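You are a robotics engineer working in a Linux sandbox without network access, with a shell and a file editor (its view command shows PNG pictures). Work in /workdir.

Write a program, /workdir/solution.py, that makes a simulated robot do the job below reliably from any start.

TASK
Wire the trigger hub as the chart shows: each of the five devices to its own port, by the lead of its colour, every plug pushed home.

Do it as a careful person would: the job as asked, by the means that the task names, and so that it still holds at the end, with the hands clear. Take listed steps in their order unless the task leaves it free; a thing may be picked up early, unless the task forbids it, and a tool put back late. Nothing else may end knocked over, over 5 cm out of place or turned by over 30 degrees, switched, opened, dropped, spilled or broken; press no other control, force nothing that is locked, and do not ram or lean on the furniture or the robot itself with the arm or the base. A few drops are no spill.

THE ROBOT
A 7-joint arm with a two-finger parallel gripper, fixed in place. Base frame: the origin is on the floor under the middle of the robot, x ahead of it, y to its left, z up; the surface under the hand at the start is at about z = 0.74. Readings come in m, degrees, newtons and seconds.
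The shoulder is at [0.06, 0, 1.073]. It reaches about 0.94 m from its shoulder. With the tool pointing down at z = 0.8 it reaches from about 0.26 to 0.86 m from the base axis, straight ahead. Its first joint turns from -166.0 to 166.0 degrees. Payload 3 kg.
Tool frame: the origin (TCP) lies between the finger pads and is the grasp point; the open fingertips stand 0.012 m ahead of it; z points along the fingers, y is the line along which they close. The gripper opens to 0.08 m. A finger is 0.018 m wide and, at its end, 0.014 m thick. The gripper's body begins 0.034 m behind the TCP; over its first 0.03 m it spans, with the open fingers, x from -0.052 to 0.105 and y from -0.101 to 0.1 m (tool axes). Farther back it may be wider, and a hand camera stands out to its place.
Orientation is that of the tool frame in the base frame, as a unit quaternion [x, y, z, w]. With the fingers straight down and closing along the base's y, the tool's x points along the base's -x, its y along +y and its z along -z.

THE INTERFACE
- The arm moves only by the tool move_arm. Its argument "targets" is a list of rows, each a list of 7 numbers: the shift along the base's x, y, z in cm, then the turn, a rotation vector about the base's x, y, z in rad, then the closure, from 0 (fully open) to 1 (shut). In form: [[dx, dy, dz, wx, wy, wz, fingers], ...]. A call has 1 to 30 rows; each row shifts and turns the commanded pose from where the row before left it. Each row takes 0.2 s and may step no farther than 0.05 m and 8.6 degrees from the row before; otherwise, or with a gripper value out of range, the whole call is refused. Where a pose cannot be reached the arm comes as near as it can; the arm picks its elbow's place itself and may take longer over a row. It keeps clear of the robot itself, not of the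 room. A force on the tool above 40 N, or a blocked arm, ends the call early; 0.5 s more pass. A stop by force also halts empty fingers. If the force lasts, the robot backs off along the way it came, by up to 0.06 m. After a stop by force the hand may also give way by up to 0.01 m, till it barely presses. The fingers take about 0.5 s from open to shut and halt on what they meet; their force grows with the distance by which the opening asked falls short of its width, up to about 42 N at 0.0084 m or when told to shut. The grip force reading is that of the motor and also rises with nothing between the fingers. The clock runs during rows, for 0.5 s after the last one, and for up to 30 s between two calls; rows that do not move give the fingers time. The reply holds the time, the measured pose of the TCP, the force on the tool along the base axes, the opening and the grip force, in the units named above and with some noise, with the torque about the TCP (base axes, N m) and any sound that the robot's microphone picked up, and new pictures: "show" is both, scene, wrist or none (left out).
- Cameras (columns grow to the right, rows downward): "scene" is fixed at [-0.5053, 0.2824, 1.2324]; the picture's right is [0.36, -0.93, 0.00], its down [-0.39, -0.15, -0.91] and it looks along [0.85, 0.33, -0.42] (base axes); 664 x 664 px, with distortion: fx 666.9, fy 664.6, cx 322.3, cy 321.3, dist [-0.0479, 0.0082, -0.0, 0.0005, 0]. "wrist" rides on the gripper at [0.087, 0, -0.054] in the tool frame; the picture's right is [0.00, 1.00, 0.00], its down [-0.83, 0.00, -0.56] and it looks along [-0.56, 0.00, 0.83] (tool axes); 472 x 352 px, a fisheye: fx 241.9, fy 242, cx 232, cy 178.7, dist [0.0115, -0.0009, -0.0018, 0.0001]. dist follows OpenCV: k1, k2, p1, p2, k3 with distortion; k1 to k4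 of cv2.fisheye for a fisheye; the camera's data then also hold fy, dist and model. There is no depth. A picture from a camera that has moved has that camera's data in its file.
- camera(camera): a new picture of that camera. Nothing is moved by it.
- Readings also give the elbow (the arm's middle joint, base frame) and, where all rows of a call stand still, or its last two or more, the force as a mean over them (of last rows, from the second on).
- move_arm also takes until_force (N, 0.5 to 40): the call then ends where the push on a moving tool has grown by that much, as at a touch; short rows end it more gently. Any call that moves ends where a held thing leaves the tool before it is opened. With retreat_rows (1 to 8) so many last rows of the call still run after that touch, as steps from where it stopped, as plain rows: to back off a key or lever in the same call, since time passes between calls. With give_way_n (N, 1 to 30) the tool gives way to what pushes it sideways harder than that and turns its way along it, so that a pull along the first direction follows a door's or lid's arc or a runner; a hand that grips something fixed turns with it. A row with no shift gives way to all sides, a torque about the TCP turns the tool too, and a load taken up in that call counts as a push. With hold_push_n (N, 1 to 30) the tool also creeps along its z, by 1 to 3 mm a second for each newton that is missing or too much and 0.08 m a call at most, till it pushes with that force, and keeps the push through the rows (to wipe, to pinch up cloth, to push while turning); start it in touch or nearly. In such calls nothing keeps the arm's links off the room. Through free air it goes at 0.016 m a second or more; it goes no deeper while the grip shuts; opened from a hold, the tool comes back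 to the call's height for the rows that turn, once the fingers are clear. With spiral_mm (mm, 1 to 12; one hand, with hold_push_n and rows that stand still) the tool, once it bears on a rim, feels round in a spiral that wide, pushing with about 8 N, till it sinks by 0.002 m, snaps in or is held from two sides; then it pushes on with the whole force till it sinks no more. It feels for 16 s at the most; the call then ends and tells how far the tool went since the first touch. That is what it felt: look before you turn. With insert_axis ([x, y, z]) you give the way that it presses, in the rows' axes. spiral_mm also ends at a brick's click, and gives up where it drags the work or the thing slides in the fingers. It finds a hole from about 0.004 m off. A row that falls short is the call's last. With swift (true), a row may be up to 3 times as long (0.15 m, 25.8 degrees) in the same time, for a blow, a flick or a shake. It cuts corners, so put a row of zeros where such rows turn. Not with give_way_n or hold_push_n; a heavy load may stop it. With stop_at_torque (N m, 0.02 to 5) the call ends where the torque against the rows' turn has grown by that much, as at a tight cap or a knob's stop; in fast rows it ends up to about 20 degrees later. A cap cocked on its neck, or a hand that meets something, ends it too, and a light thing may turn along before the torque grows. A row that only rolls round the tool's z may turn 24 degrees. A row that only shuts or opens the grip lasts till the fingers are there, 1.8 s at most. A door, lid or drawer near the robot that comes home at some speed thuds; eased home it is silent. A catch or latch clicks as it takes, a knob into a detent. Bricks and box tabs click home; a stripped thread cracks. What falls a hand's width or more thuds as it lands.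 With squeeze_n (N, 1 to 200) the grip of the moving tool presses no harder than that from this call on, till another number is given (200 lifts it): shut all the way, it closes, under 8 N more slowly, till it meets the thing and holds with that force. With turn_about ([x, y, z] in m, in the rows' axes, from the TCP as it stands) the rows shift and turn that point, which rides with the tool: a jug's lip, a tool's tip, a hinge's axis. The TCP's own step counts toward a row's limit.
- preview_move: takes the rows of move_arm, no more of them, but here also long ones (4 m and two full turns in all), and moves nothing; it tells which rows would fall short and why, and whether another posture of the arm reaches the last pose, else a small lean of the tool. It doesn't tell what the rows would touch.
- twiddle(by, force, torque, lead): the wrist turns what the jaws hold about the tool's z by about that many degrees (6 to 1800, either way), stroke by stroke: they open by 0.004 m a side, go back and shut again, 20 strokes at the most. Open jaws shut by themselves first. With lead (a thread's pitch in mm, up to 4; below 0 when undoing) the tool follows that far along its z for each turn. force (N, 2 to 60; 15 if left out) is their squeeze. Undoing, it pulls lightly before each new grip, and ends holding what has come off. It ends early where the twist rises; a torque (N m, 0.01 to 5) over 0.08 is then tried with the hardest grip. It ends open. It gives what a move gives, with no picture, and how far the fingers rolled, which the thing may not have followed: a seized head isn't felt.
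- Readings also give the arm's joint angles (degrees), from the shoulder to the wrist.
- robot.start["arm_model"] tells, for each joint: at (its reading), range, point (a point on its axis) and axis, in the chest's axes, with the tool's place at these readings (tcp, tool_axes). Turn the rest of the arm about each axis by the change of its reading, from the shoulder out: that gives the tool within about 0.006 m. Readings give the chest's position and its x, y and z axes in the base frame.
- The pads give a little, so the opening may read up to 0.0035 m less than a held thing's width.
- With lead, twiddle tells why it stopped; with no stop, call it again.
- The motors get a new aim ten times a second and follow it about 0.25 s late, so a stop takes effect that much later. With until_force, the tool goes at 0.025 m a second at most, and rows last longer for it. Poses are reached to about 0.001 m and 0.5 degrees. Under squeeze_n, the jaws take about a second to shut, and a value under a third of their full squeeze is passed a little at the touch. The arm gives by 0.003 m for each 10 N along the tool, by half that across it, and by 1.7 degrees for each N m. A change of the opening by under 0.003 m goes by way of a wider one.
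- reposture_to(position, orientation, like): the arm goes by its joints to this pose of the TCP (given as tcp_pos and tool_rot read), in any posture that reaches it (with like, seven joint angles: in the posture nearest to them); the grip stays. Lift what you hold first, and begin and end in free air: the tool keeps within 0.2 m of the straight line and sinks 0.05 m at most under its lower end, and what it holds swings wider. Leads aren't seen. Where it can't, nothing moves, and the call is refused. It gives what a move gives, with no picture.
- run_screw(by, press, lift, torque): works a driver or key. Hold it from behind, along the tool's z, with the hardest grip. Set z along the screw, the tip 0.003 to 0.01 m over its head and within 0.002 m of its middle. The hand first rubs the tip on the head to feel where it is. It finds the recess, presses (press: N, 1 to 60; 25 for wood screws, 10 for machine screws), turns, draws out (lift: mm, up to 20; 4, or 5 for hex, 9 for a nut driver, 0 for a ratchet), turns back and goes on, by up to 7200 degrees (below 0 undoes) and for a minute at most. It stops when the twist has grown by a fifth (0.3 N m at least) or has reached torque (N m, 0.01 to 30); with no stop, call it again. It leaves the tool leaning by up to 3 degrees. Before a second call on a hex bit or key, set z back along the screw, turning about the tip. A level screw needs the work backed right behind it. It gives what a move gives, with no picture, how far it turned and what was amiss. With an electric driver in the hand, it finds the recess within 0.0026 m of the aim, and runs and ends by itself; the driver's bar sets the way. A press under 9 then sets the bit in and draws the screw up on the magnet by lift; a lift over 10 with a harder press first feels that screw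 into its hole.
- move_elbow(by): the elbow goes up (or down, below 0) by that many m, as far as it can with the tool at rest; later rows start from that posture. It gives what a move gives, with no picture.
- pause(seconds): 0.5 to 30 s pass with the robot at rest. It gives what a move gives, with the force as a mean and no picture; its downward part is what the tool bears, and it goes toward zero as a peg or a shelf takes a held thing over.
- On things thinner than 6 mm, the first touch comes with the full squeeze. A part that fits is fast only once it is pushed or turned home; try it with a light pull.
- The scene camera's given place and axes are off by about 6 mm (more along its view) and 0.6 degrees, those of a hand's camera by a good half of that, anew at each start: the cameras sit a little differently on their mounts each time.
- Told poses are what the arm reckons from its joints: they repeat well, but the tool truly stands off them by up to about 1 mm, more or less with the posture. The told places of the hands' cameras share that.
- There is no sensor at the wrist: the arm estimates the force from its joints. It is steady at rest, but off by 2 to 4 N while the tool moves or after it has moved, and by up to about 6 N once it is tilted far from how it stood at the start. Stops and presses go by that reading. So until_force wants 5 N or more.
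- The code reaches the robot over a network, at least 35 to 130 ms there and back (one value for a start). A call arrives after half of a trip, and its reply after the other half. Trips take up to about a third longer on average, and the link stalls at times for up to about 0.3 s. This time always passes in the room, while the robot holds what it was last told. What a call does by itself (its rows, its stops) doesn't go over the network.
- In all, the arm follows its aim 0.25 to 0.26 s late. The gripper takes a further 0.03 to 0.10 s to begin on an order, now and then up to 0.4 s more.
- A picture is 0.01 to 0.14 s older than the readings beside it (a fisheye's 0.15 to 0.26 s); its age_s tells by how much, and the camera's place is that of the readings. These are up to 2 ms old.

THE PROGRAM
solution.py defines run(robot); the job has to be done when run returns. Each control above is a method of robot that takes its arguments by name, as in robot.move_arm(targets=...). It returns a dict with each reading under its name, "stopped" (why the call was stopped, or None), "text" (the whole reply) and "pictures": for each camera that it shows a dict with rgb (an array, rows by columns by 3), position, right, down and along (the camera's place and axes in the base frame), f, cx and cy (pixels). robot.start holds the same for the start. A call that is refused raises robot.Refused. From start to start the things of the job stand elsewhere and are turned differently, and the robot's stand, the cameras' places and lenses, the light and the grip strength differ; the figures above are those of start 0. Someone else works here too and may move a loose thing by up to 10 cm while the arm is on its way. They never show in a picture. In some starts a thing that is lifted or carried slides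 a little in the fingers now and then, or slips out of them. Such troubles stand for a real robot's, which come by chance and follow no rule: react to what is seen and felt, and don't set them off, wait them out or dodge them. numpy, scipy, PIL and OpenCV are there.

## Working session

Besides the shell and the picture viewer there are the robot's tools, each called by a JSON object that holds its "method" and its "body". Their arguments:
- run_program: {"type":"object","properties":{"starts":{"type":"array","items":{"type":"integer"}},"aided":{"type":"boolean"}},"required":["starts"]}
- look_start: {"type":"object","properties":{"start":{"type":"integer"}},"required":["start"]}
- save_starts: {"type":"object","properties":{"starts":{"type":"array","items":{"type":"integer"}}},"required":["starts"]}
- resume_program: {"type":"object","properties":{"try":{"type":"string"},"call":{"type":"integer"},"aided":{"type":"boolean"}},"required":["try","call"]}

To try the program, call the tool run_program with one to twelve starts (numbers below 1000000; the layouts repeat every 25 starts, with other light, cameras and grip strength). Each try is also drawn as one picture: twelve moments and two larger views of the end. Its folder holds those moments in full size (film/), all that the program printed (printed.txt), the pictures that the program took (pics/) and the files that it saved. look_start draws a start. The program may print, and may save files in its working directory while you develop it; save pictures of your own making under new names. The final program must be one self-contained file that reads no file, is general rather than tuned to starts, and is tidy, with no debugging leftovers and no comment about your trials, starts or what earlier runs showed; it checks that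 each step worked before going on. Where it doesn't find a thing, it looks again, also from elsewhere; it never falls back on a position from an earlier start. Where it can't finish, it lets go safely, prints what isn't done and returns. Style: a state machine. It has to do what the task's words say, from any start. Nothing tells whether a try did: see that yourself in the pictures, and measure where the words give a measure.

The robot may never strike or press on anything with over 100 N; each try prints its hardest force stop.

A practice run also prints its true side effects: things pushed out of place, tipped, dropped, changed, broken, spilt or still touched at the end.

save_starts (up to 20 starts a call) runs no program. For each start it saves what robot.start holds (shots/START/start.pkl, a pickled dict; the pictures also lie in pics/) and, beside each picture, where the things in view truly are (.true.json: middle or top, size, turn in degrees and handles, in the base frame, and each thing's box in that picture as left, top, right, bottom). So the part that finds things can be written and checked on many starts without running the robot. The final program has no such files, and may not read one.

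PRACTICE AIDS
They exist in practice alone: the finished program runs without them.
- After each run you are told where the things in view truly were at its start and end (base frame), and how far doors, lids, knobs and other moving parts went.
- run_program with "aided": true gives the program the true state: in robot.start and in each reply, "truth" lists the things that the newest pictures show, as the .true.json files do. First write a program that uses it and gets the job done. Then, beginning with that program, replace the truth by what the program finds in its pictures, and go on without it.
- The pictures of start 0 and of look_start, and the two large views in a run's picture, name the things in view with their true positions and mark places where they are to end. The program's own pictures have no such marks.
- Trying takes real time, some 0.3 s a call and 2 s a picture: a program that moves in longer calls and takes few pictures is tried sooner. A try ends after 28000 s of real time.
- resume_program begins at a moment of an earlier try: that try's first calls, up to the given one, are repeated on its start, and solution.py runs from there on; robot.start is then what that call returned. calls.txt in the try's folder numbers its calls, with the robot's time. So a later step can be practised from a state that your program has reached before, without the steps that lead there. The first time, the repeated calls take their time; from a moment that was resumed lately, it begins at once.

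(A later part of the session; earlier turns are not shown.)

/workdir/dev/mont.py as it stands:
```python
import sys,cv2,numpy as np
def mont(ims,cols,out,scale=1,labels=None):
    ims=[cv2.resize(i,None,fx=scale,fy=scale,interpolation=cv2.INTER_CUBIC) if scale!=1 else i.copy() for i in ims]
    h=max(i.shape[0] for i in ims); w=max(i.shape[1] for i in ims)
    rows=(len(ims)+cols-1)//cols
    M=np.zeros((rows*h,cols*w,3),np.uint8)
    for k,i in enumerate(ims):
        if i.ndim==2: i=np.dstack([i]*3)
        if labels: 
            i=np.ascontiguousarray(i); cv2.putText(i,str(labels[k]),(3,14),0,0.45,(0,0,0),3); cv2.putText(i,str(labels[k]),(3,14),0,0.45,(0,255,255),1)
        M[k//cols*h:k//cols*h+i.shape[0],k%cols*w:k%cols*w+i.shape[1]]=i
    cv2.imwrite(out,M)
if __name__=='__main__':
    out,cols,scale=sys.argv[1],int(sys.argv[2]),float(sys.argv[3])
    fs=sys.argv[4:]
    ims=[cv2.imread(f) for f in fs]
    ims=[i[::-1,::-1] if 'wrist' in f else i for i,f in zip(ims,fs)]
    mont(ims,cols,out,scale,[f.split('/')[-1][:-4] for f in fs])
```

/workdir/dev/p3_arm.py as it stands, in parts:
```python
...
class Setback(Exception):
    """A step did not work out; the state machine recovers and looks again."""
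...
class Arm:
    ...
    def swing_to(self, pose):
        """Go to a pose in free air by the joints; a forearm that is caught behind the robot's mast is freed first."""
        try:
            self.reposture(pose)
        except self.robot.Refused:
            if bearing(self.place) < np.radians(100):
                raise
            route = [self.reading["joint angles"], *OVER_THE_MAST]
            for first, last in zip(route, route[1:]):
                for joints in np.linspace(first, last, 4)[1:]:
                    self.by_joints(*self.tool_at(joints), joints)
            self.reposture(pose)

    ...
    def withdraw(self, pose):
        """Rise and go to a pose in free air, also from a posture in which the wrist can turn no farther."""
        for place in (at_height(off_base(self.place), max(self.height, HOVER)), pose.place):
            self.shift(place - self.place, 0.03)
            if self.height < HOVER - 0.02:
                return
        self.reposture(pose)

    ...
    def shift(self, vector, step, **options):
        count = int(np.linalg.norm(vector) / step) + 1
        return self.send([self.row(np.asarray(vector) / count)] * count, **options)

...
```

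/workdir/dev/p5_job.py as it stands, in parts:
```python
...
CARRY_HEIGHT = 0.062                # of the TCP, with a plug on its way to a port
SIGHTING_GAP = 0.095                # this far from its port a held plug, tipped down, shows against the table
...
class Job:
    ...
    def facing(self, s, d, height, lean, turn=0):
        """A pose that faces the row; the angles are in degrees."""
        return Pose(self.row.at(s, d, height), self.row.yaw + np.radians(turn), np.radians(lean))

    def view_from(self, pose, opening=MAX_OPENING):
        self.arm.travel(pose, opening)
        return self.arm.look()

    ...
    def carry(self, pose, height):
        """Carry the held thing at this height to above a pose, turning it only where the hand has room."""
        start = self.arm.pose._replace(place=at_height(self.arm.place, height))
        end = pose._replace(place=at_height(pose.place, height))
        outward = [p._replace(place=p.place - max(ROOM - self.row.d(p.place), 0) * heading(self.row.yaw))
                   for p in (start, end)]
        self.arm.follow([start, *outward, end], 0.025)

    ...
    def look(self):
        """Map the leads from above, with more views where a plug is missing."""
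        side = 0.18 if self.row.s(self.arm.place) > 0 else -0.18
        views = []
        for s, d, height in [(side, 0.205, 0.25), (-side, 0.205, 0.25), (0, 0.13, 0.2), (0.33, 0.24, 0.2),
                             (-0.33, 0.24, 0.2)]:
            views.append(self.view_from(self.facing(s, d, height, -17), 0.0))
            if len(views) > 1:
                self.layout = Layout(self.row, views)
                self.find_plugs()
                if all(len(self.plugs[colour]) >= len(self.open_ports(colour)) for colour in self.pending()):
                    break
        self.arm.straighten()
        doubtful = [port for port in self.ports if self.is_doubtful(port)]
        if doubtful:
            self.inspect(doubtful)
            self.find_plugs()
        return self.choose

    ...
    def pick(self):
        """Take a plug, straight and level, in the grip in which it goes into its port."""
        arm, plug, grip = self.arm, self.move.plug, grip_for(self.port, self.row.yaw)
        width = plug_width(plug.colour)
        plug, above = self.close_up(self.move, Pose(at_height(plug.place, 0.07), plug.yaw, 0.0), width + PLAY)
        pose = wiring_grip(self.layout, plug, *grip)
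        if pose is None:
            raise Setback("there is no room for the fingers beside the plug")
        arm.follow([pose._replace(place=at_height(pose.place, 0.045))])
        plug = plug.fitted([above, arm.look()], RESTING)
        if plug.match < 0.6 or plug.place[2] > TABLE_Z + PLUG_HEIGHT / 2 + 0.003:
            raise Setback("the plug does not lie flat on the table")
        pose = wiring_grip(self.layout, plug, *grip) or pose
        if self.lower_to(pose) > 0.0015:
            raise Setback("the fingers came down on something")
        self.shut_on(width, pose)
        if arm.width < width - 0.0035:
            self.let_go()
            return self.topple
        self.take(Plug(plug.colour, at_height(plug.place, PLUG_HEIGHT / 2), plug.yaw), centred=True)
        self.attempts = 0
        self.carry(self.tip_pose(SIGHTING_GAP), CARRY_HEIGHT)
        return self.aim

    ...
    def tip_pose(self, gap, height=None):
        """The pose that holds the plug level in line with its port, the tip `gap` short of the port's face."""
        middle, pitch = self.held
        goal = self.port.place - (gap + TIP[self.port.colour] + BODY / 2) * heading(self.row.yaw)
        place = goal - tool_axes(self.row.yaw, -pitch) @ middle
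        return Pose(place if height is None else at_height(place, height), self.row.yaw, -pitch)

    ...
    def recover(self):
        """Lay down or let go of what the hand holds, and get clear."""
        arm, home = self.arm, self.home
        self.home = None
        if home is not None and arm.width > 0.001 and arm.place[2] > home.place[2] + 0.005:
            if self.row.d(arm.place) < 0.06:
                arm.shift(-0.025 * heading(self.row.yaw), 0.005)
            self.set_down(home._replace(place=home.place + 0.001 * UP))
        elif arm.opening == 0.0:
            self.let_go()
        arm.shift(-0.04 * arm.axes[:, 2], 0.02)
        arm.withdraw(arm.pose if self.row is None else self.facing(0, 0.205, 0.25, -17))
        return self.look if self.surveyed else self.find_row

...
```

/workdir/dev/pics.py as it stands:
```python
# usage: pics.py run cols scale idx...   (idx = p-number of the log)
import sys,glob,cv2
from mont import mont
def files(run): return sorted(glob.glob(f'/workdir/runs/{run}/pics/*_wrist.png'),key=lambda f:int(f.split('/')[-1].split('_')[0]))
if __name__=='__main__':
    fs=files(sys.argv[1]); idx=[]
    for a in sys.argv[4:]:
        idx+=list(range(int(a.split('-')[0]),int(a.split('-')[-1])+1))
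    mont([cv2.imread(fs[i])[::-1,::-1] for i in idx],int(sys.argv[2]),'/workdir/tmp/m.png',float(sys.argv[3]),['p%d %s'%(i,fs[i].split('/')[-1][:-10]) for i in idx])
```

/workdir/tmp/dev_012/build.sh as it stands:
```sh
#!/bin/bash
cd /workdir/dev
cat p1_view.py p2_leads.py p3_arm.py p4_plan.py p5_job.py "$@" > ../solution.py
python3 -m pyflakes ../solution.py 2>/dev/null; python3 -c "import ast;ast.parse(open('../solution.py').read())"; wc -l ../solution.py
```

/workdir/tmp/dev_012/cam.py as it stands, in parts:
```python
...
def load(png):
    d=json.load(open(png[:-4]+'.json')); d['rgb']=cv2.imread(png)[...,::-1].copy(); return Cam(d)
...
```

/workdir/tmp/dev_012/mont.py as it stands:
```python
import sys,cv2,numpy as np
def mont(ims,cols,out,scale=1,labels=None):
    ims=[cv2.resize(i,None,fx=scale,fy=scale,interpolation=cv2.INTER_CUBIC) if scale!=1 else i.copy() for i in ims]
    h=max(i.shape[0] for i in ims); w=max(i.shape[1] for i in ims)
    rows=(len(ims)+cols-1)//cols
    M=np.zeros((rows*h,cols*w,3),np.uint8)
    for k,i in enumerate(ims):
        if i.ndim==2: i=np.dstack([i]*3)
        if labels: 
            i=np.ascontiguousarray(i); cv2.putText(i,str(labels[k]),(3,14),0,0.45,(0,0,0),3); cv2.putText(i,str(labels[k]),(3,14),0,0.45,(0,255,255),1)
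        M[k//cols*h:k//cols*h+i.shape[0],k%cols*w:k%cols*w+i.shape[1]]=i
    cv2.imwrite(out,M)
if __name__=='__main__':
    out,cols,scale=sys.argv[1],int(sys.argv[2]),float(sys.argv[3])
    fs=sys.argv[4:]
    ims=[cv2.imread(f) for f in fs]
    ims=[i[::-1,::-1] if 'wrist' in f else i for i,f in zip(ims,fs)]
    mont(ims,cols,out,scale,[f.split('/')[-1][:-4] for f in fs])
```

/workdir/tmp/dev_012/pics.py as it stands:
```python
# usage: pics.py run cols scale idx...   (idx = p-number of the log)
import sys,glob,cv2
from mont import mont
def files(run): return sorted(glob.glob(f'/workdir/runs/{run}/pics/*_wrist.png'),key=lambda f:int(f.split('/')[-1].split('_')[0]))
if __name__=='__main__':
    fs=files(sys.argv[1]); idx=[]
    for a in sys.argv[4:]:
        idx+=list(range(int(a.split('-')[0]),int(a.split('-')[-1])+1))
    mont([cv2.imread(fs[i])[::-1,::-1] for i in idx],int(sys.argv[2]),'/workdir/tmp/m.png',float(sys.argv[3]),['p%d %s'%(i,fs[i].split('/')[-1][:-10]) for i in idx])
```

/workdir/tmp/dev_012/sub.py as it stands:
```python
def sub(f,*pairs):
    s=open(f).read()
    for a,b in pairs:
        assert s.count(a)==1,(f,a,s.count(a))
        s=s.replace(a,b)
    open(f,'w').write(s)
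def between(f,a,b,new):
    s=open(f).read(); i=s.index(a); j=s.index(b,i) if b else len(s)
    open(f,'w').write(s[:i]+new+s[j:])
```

```bash
cd /workdir/dev; python3 - <<'E'
from sub import *
sub('p3_arm.py',('''            route = [self.reading["joint angles"], *OVER''','''            self.shift(np.array([-0.04, 0.025, 0.0]), 0.01)
            route = [self.reading["joint angles"], *OVER'''))
sub('p5_job.py',('''        arm, home = self.arm, self.home
        self.home = None
''','''        if not self.ports:
            return self.find_row
        arm, home = self.arm, self.home
        self.home = None
'''),('arm.withdraw(arm.pose if self.row is None else self.facing(0, 0.205, 0.25, -17))','arm.withdraw(self.facing(0, 0.205, 0.25, -17))'))
E
./build.sh dbg.py; grep -n -B12 -A25 'has slid' ../runs/014_start27/log.txt | cut -c1-260 | sed -e 's/stopped in row \([0-9]*\): the force on the tool changed.*/STOP \1/'
```

```text
1391 ../solution.py
67-[209|369|p58]    straighten [-7.9, 22.6, -37.9, 104.5, 1.6, 69.7, -45.4] -> [-38.6, 18.6, -3.6, 104.1, -10.7, 70.7, -37.0] 2.2s [ 0. -0. -0.]
68-[209|369|p58] choose -> relay ('plug', 'blue', '0.000', '(-0.081,0.143)', '92', '(-0.060,0.160)', '0.03') q [-38.6, 18.6, -3.6, 104.1, -10.7, 70.7, -37.0]
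69-[211|374|p59]    fit ['LYING'] blue m=0.73 d [-0.2 -0.3 -0. ] 1.8 0.0 err [-1.7  0.  -0. ] yaw 1 pitch 0.0 tilt 90 ft [0.74, 0.753] | prior 
70-[213|377|p59]    send {'until_force': 10} (-0.081,0.143) h=0.0141 F [-1.3  0.1  1.1] w 0.025 []
71-[217|383|p59]    send {'until_force': 8} (-0.060,0.160) h=0.0151 F [-0.8  0.6  0.3] w 0.0163 []
72-[222|392|p61] choose -> pick ('wire', 'blue', '0.000', '(-0.053,0.159)', '-91', None, '-2.00') q [-18.0, -6.3, 10.9, 136.2, -0.5, 67.0, -6.7]
73-[224|397|p62]    fit ['LYING'] blue m=0.83 d [-0.3 -1.  -0. ] -0.2 -0.0 err [-2.1 -0.3 -0. ] yaw -0 pitch -0.0 tilt 90 ft [0.74, 0.753] | prior 
74-[226|400|p63]    fit ['RESTING'] blue m=0.91 d [ 1.7  0.1 -0. ] -0.1 -2.9 err [-0.4 -0.2 -0. ] yaw -0 pitch -2.9 tilt 90 ft [0.74, 0.753] | prior 
75-[231|405|p63]    send {'until_force': 10} (-0.054,0.160) h=0.0157 F [0.1 1.  0.2] w 0.025 []
76-[234|411|p63]    send {} (0.043,0.129) h=0.0615 F [0.3 1.2 1. ] w 0.0165 ['out of reach, approached as far as the arm can: row 3 (row 3: joint 6, 7 at its end (1 is at the shoulder); short by 0.001 m and 6.0 degrees)']
77-[235|412|p64]    fit ['HELD'] blue m=0.65 d [0.6 0.6 0.9] -0.1 -0.1 err [-0.6  0.2  0.6] yaw -0 pitch -12.9 tilt 77 ft [0.779, 0.803] | prior err [-1.2 -0.4 -0.3] yaw 0 pitch -12.8 tilt 77 ft [0.779, 0.803]
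78-[235|412|p64]    fit ['SLID'] blue m=0.71 d [1.4 0.6 2.8] -0.1 9.0 err [0.6 0.2 2.4] yaw -0 pitch -3.8 tilt 77 ft [0.779, 0.803] | prior 
79:[235|412|p64] aim RAISED Setback('the plug has slid in the fingers')
80-[236|414|p64]    send {} (0.013,0.140) h=0.0541 F [0.8 0.8 0. ] w 0.0165 ['out of reach, approached as far as the arm can: row 7 (row 7: joint 6, 7 at its end (1 is at the shoulder); short by 0.008 m and 7.0 degrees)']
81-[236|414|p64] recover RAISED Setback('the arm fell short of its goal')
82-[238|416|p64]    send {} (0.016,0.146) h=0.0720 F [0.2 1.  0. ] w 0.0245 ['out of reach, approached as far as the arm can: row 2 (row 2: joint 6, 7 at its end (1 is at the shoulder); short by 0.021 m and 1.0 degrees)']
83-[239|417|p64]    send {} (0.016,0.148) h=0.0831 F [-0.   1.7 -0.1] w 0.0245 ['out of reach, approached as far as the arm can: row 1 (row 1: joint 6, 7 at its end (1 is at the shoulder); short by 0.013 m and 1.0 degrees)']
84-[240|418|p64]    send {} (0.016,0.149) h=0.0924 F [-1.7  1.2  0.2] w 0.0245 ['out of reach, approached as far as the arm can: row 2 (row 2: joint 6, 7 at its end (1 is at the shoulder); short by 0.022 m and 1.0 degrees)']
85-[240|418|p64] look RAISED Setback('the arm fell short of its goal')
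86-[242|420|p64]    send {} (0.019,0.156) h=0.1094 F [-0.8 -0.   0.4] w 0.0325 ['out of reach, approached as far as the arm can: row 2 (row 2: joint 6, 7 at its end (1 is at the shoulder); short by 0.008 m and 1.0 degrees)']
87-[243|421|p64]    send {} (0.018,0.156) h=0.1182 F [-0.3  0.9 -1.2] w 0.0325 ['out of reach, approached as far as the arm can: row 1 (row 1: joint 6, 7 at its end (1 is at the shoulder); short by 0.01 m and 1.0 degrees)']
88-[244|422|p64]    send {} (0.019,0.158) h=0.1253 F [-1.3  0.4 -1.5] w 0.0325 ['out of reach, approached as far as the arm can: row 2 (row 2: joint 6, 7 at its end (1 is at the shoulder); short by 0.019 m and 1.0 degrees)']
89-[244|422|p64] look RAISED Setback('the arm fell short of its goal')
90-[246|424|p64]    send {} (0.022,0.166) h=0.1427 F [-1.4  1.2 -0.9] w 0.0405 ['out of reach, approached as far as the arm can: row 2 (row 2: joint 6, 7 at its end (1 is at the shoulder); short by 0.008 m and 1.0 degrees)']
91-[248|425|p64]    send {} (0.020,0.170) h=0.1525 F [ 0.6  0.  -0.7] w 0.0405 ['out of reach, approached as far as the arm can: row 1 (row 1: joint 6, 7 at its end (1 is at the shoulder); short by 0.02 m and 1.0 degrees)']
92-[252|436|p66] choose -> relay ('plug', 'blue', '0.000', '(-0.003,0.128)', '-35', '(-0.061,0.155)', '0.04') q [-22.7, 19.5, -21.2, 104.6, -4.9, 69.7, -41.1]
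93-[254|441|p67]    fit ['LYING'] blue m=0.80 d [-2.3 -0.2 -0. ] -1.6 -0.0 err [-2.2 -0.7 -0. ] yaw 0 pitch -0.0 tilt 90 ft [0.74, 0.753] | prior 
94-[256|444|p67]    send {'until_force': 10} (-0.001,0.130) h=0.0137 F [-1.7 -0.2  0.3] w 0.025 []
95-[260|451|p67]    send {'until_force': 8} (-0.061,0.154) h=0.0144 F [-0.6  0.6 -0.2] w 0.0163 []
96-[265|461|p69] choose -> pick ('wire', 'blue', '0.000', '(-0.054,0.154)', '-89', None, '-2.00') q [1.3, -6.4, -8.0, 136.2, -3.3, 67.0, -4.6]
97-[267|466|p70]    fit ['LYING'] blue m=0.83 d [-0.5 -0.5 -0. ] 0.2 -0.0 err [-2.7  0.  -0. ] yaw -0 pitch -0.0 tilt 90 ft [0.74, 0.753] | prior 
98-[269|468|p71]    fit ['RESTING'] blue m=0.86 d [1.5 0.2 0.2] 0.2 -2.5 err [-1.2  0.2  0.1] yaw -0 pitch -2.5 tilt 90 ft [0.74, 0.753] | prior 
99-[271|471|p71]    send {'until_force': 10} (-0.055,0.154) h=0.0159 F [-0.3 -0.1  0.4] w 0.025 []
100-[275|478|p72]    fit ['HELD'] blue m=0.79 d [ 0.7  0.1 -0. ] 0.0 -0.8 err [-1.5 -0.7 -0.4] yaw 1 pitch -25.7 tilt 65 ft [0.773, 0.806] | prior err [-2.2 -0.8 -0.4] yaw 1 pitch -24.9 tilt 65 ft [0.773, 0.806]
101-[275|478|p72]    fit ['SLID'] blue m=0.91 d [1.4 0.1 0.1] -0.0 -2.7 err [-0.7 -0.7 -0.3] yaw 1 pitch -27.6 tilt 65 ft [0.773, 0.806] | prior 
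102-[281|488|p72]    send {'until_force': 18} (0.042,0.023) h=0.0412 F [-2.4  1.5 -0.1] w 0.0163 ['heard: snap', "STOP 20
103-[281|488|p72] insert the blue port of the hub snap True gap 0.5 -> release
104-[288|501|p74]    straighten [-93.2, 33.0, 61.2, 102.3, -38.3, 80.2, -18.9] -> [-38.9, 18.7, -3.2, 103.8, -10.8, 71.0, -37.1] 2.9s [ 0. -0.  0.]
```

```bash
cd /workdir/dev; python3 - <<'E'
import pickle,glob
for f in sorted(glob.glob('../runs/014_start27/fit_02[37]*.pkl')):
    d=pickle.load(open(f,'rb')); print(f); print(d['reading']['text'][:700])
E
sed -n 220,236p ../runs/014_start27/calls.txt | cut -c1-250; grep -l "at its end" ../runs/01[2-4]*/log.txt; grep -h -o "joint [0-9, ]* at its end" ../runs/01[2-4]*/log.txt | sort | uniq -c
```

```text
../runs/014_start27/fit_0235.pkl
time_s: 411.9
tcp_pos: [0.5514, -0.1933, 0.8015]
tool_rot: [0.0, 0.994, -0.003, 0.106]
force: [-1.2, 0.3, 0.8]
mean force: [-0.97, 0.25, 0.7]
wrist_torque: [-0.08, -0.01, 0.01]
grip_width: 0.0165
gripper_force: 28.8
joint angles: [-6.8, 41.6, -26.3, 104.8, -136.0, -32.7, 117.8]
elbow: [0.3189, -0.0681, 1.2599]
joints allow a turn about the tool's z of: [0.0, -350.0]
chest position: [-0.0, -0.0, 1.0729]
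chest axes: [[1.0, 0.0, 0.0], [0.0, 1.0, 0.0], [0.0, 0.0, 1.0]]
../runs/014_start27/fit_0275.pkl
time_s: 477.9
tcp_pos: [0.5517, -0.1938, 0.8017]
tool_rot: [0.003, 1.0, 0.001, 0.0]
force: [-0.5, -1.8, -0.6]
mean force: [-0.59, -1.64, -0.31]
wrist_torque: [0.33, 0.0, -0.16]
grip_width: 0.0165
gripper_force: 28.7
joint angles: [-63.3, 32.7, 38.4, 128.4, -40.0, 31.2, 6.3]
elbow: [0.207, -0.1781, 1.304]
joints allow a turn about the tool's z of: [180.0, -230.0]
chest position: [-0.0, -0.0, 1.0729]
chest axes: [[1.0, 0.0, 0.0], [0.0, 1.0, 0.0], [0.0, 0.0, 1.0]]
220 377.4 s move_arm
221 378.5 s move_arm
222 380.2 s move_arm
223 381.2 s move_arm
224 382.7 s move_arm
225 383.9 s move_arm
226 387.8 s move_arm
227 388.6 s move_arm
228 391.3 s move_arm
229 392.1 s move_arm
230 396.6 s move_arm
231 397.4 s move_arm
232 398.9 s move_arm
233 399.7 s move_arm
234 400.5 s move_arm
235 401.2 s move_arm
236 402.0 s move_arm
../runs/012_start9/log.txt
../runs/014_start27/log.txt
     10 joint 5, 6, 7 at its end
     12 joint 6, 7 at its end
```

```bash
cd /workdir/dev; grep -n -m1 -B7 -A1 "at its end" ../runs/012_start9/log.txt | cut -c1-250; python3 - <<'E'
import pickle,glob,numpy as np
Q=[]
for f in sorted(glob.glob('../runs/01[34]*/fit_*.pkl')):
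    d=pickle.load(open(f,'rb'))
    if d['kind']=='HELD': Q.append(d['reading']['joint angles'])
Q=np.array(Q); print(len(Q)); print(np.percentile(Q,[0,5,25,50,75,95,100],axis=0).round())
E
```

```text
167-[478|866|p128]    fit ['LYING'] blue m=0.81 d [-0.8 -0.6 -0. ] -0.8 -0.0 err [-2.2 -0.1 -0. ] yaw 1 pitch -0.0 tilt 90 ft [0.74, 0.753] | prior 
168-[480|869|p129]    fit ['RESTING'] blue m=0.76 d [ 2.2 -0.3 -0.4] -0.6 -2.7 err [ 0.  -0.4 -0.4] yaw 0 pitch -2.7 tilt 90 ft [0.74, 0.753] | prior 
169-[485|874|p129]    send {'until_force': 10} (0.350,0.221) h=0.0160 F [-2.1  0.9  3. ] w 0.025 []
170-[489|881|p130]    fit ['HELD'] blue m=0.94 d [0.6 0.1 0.6] -0.0 -0.6 err [-0.2  0.2 -0.3] yaw -0 pitch -25.7 tilt 66 ft [0.775, 0.807] | prior err [-0.8  0.1 -0.9] yaw -0 pitch -25.1 tilt 66 ft [0.775, 0.807]
171-[489|881|p130]    fit ['SLID'] blue m=0.98 d [0.7 0.1 0.6] -0.0 -1.6 err [-0.1  0.2 -0.2] yaw -0 pitch -26.7 tilt 66 ft [0.775, 0.807] | prior 
172-[494|891|p130]    send {'until_force': 18} (0.290,0.020) h=0.0407 F [-0.9  2.8  1. ] w 0.0163 ['heard: snap', "stopped in row 20: the force on the tool changed by as much as was asked; the commanded pose now lies on the row's line, as far along a
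173-[494|891|p130] insert the blue port of the device snap True gap -1.0 -> release
174:[498|898|p130]    send {} (0.274,0.042) h=0.1440 F [-0.4  0.8  1.9] w 0.0 ['out of reach, approached as far as the arm can: row 11 (row 11: joint 6, 7 at its end (1 is at the shoulder); short by 0.003 m and 7.0 degrees)']
175-[498|898|p130] inspect RAISED Setback('the arm fell short of its goal')
127
[[-116.  -74. -109.   55. -136.  -33.  -47.]
 [ -65.   24.  -36.   80.  -37.   24.  -41.]
 [ -25.   30.  -23.  103.  -24.   30.  -27.]
 [  45.   37.    6.  112.   -6.   35.  -16.]
 [  80.   42.   23.  127.   23.   40.   -0.]
 [ 124.   53.   34.  136.   37.   51.   18.]
 [ 133.   65.  127.  137.   57.   68.  118.]]
```

```bash
cd /workdir/dev; python3 - <<'E'
from sub import *
sub('p5_job.py',('self.carry(self.tip_pose(SIGHTING_GAP), CARRY_HEIGHT)','self.carry(self.tip_pose(SIGHTING_GAP)._replace(lean=0.0), CARRY_HEIGHT)'))
E
./build.sh dbg.py; grep -n -B10 -A8 '^\[942|' ../runs/014_start28/log.txt | cut -c1-200 | sed -e 's/ q \[.*//' | head -40
```

```text
1391 ../solution.py
338-[919|1873|p288]    send {} (-0.047,0.169) h=0.0541 F [-0.3 -0.7  0.6] w 0.0026 ['heard: pop']
339-[921|1876|p288]    send {'until_force': 8} (-0.047,0.167) h=0.0162 F [-0.8  1.1  1.4] w 0.0026 ["stopped in row 5: the force on the tool changed by as much as was asked; the commanded pose now lie
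340-[923|1882|p288]    send {} (-0.180,0.205) h=0.2507 F [ 0.9  1.5 -0.7] w 0.0035 ['heard: pop']
341-[932|1904|p293]    straighten [29.4, 40.0, 27.5, 82.1, -28.3, 77.4, -26.6] -> [62.6, 37.9, -16.7, 83.0, -1.2, 72.9, -41.5] 2.7s [0. 0. 0.]
342-[934|1911|p294]    STRAY [84.4, 61.8, -36.4, 64.8, 11.4, 49.0, 61.1]
343-[934|1911|p294]    seat m=0.50 [14.7 -0.2 -0. ]
344-[936|1913|p295]    seat m=0.31 [-0.1 -0.1  0. ]
345-[938|1916|p296]    STRAY [88.2, 59.0, -36.6, 70.3, 9.5, 47.3, 64.3]
346-[938|1916|p296]    seat m=0.30 [19.4 -0.3  0. ]
347-[940|1923|p297]    seat m=0.54 [-18.2  -0.1  -0. ]
348:[942|1925|p298]    seat m=0.92 [ 0.4 -0.2 -0. ]
349:[942|1925|p298] inspect [('the green port of the hub', False, 0.0), ('the purple port of the hub', True, 0.0), ('the green port of the device', False, 0.0), ('the purple port of the device', False
350:[942|1925|p298] choose -> relay ('plug', 'green', '0.000', '(0.026,0.094)', '10', '(0.080,0.345)', '0.02')
351-[944|1930|p299]    fit ['LYING'] green m=0.31 d [38.5 -1.1  0. ] 16.8 -0.0 err [67.7 91.4 -5.5] yaw -88 pitch -0.0 tilt 63 ft [0.734, 0.77] | prior 
352-[944|1930|p299] relay RAISED Setback('the green lead is not where it was')
353-[959|1962|p305]    seat m=0.54 [ 0.1 -0.2 -0. ]
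354-[961|1969|p306]    STRAY [41.3, 56.5, 41.1, 73.6, -10.9, 67.5, -104.9]
355-[961|1969|p306]    seat m=0.96 [-0.1 -0.4 -0. ]
356-[961|1969|p306] inspect [('the purple port of the hub', True, 0.0), ('the purple port of the device', False, 0.0)]
357-[961|1969|p306] choose -> relay ('plug', 'green', '0.000', '(-0.181,0.204)', '30', '(-0.380,0.200)', '0.02')
358-[963|1973|p307]    fit ['LYING'] green m=0.89 d [ 0.8 -0.2 -0. ] 0.2 0.0 err [-0.9  1.5 -0. ] yaw 0 pitch 0.0 tilt 90 ft [0.738, 0.755] | prior 
```

```bash
cd /workdir/dev; sed -n 331,341p ../runs/014_start28/log.txt | cut -c1-200; python3 pics.py 014_start28 3 0.8 286-291
```

```text
[911|1857|p286]    seat m=1.00 [2.3 1.2 0. ]
[913|1859|p287]    STRAY [34.9, 63.1, 53.4, 72.4, -24.0, 70.4, -99.2]
[913|1859|p287]    seat m=0.96 [ 0.3 -1.4 -0. ]
[913|1859|p287] inspect [('the green port of the hub', False, 0.0), ('the purple port of the hub', True, 0.0), ('the purple port of the device', False, 0.0)]
[913|1859|p287] choose -> relay ('cord', 'green', '0.142', '(-0.113,0.145)', '21', '(-0.047,0.167)', '2.27') q [34.9, 63.1, 53.4, 72.4, -24.0, 70.4, -99.2]
[915|1864|p288]    fit ['LYING'] green m=0.52 d [ 3.8 11.2  0. ] 1.9 -0.0 err [ 13.7   2.7 -25.5] yaw -14 pitch -0.0 tilt 91 ft [0.763, 0.781] | prior 
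[917|1868|p288]    send {'until_force': 10} (-0.109,0.144) h=0.0158 F [ 0.9 -0.2  4.4] w 0.0159 ["stopped in row 7: the force on the tool changed by as much as was asked; the commanded pose now lies o
[919|1873|p288]    send {} (-0.047,0.169) h=0.0541 F [-0.3 -0.7  0.6] w 0.0026 ['heard: pop']
[921|1876|p288]    send {'until_force': 8} (-0.047,0.167) h=0.0162 F [-0.8  1.1  1.4] w 0.0026 ["stopped in row 5: the force on the tool changed by as much as was asked; the commanded pose now lies on
[923|1882|p288]    send {} (-0.180,0.205) h=0.2507 F [ 0.9  1.5 -0.7] w 0.0035 ['heard: pop']
[932|1904|p293]    straighten [29.4, 40.0, 27.5, 82.1, -28.3, 77.4, -26.6] -> [62.6, 37.9, -16.7, 83.0, -1.2, 72.9, -41.5] 2.7s [0. 0. 0.]
```

View /workdir/tmp/m.png

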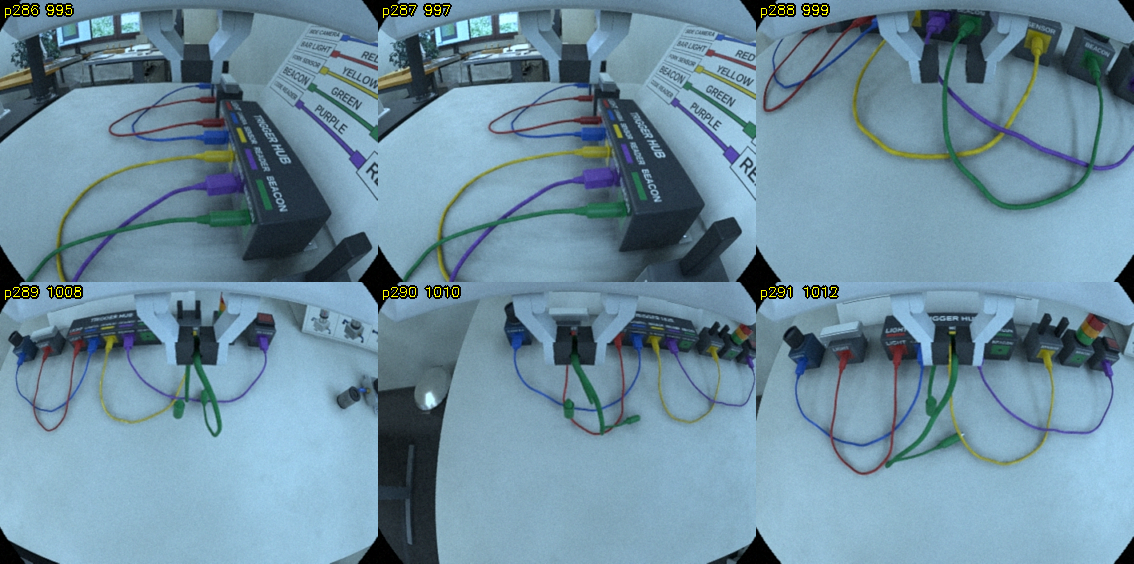

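```bash
cd /workdir/dev; python3 - <<'E'
from sub import *
sub('p5_job.py',('''            views.append(self.view_from(self.facing(s, d, height, -17), 0.0))
''','''            views.append(self.view_from(self.facing(s, d, height, -17), 0.0))
            if self.arm.width > 0.0015:
                self.home = self.facing(s, d, 0.025, 0)
                raise Setback("a lead is caught in the fingers")
'''))
E
./build.sh dbg.py
```

```text
1394 ../solution.py
```

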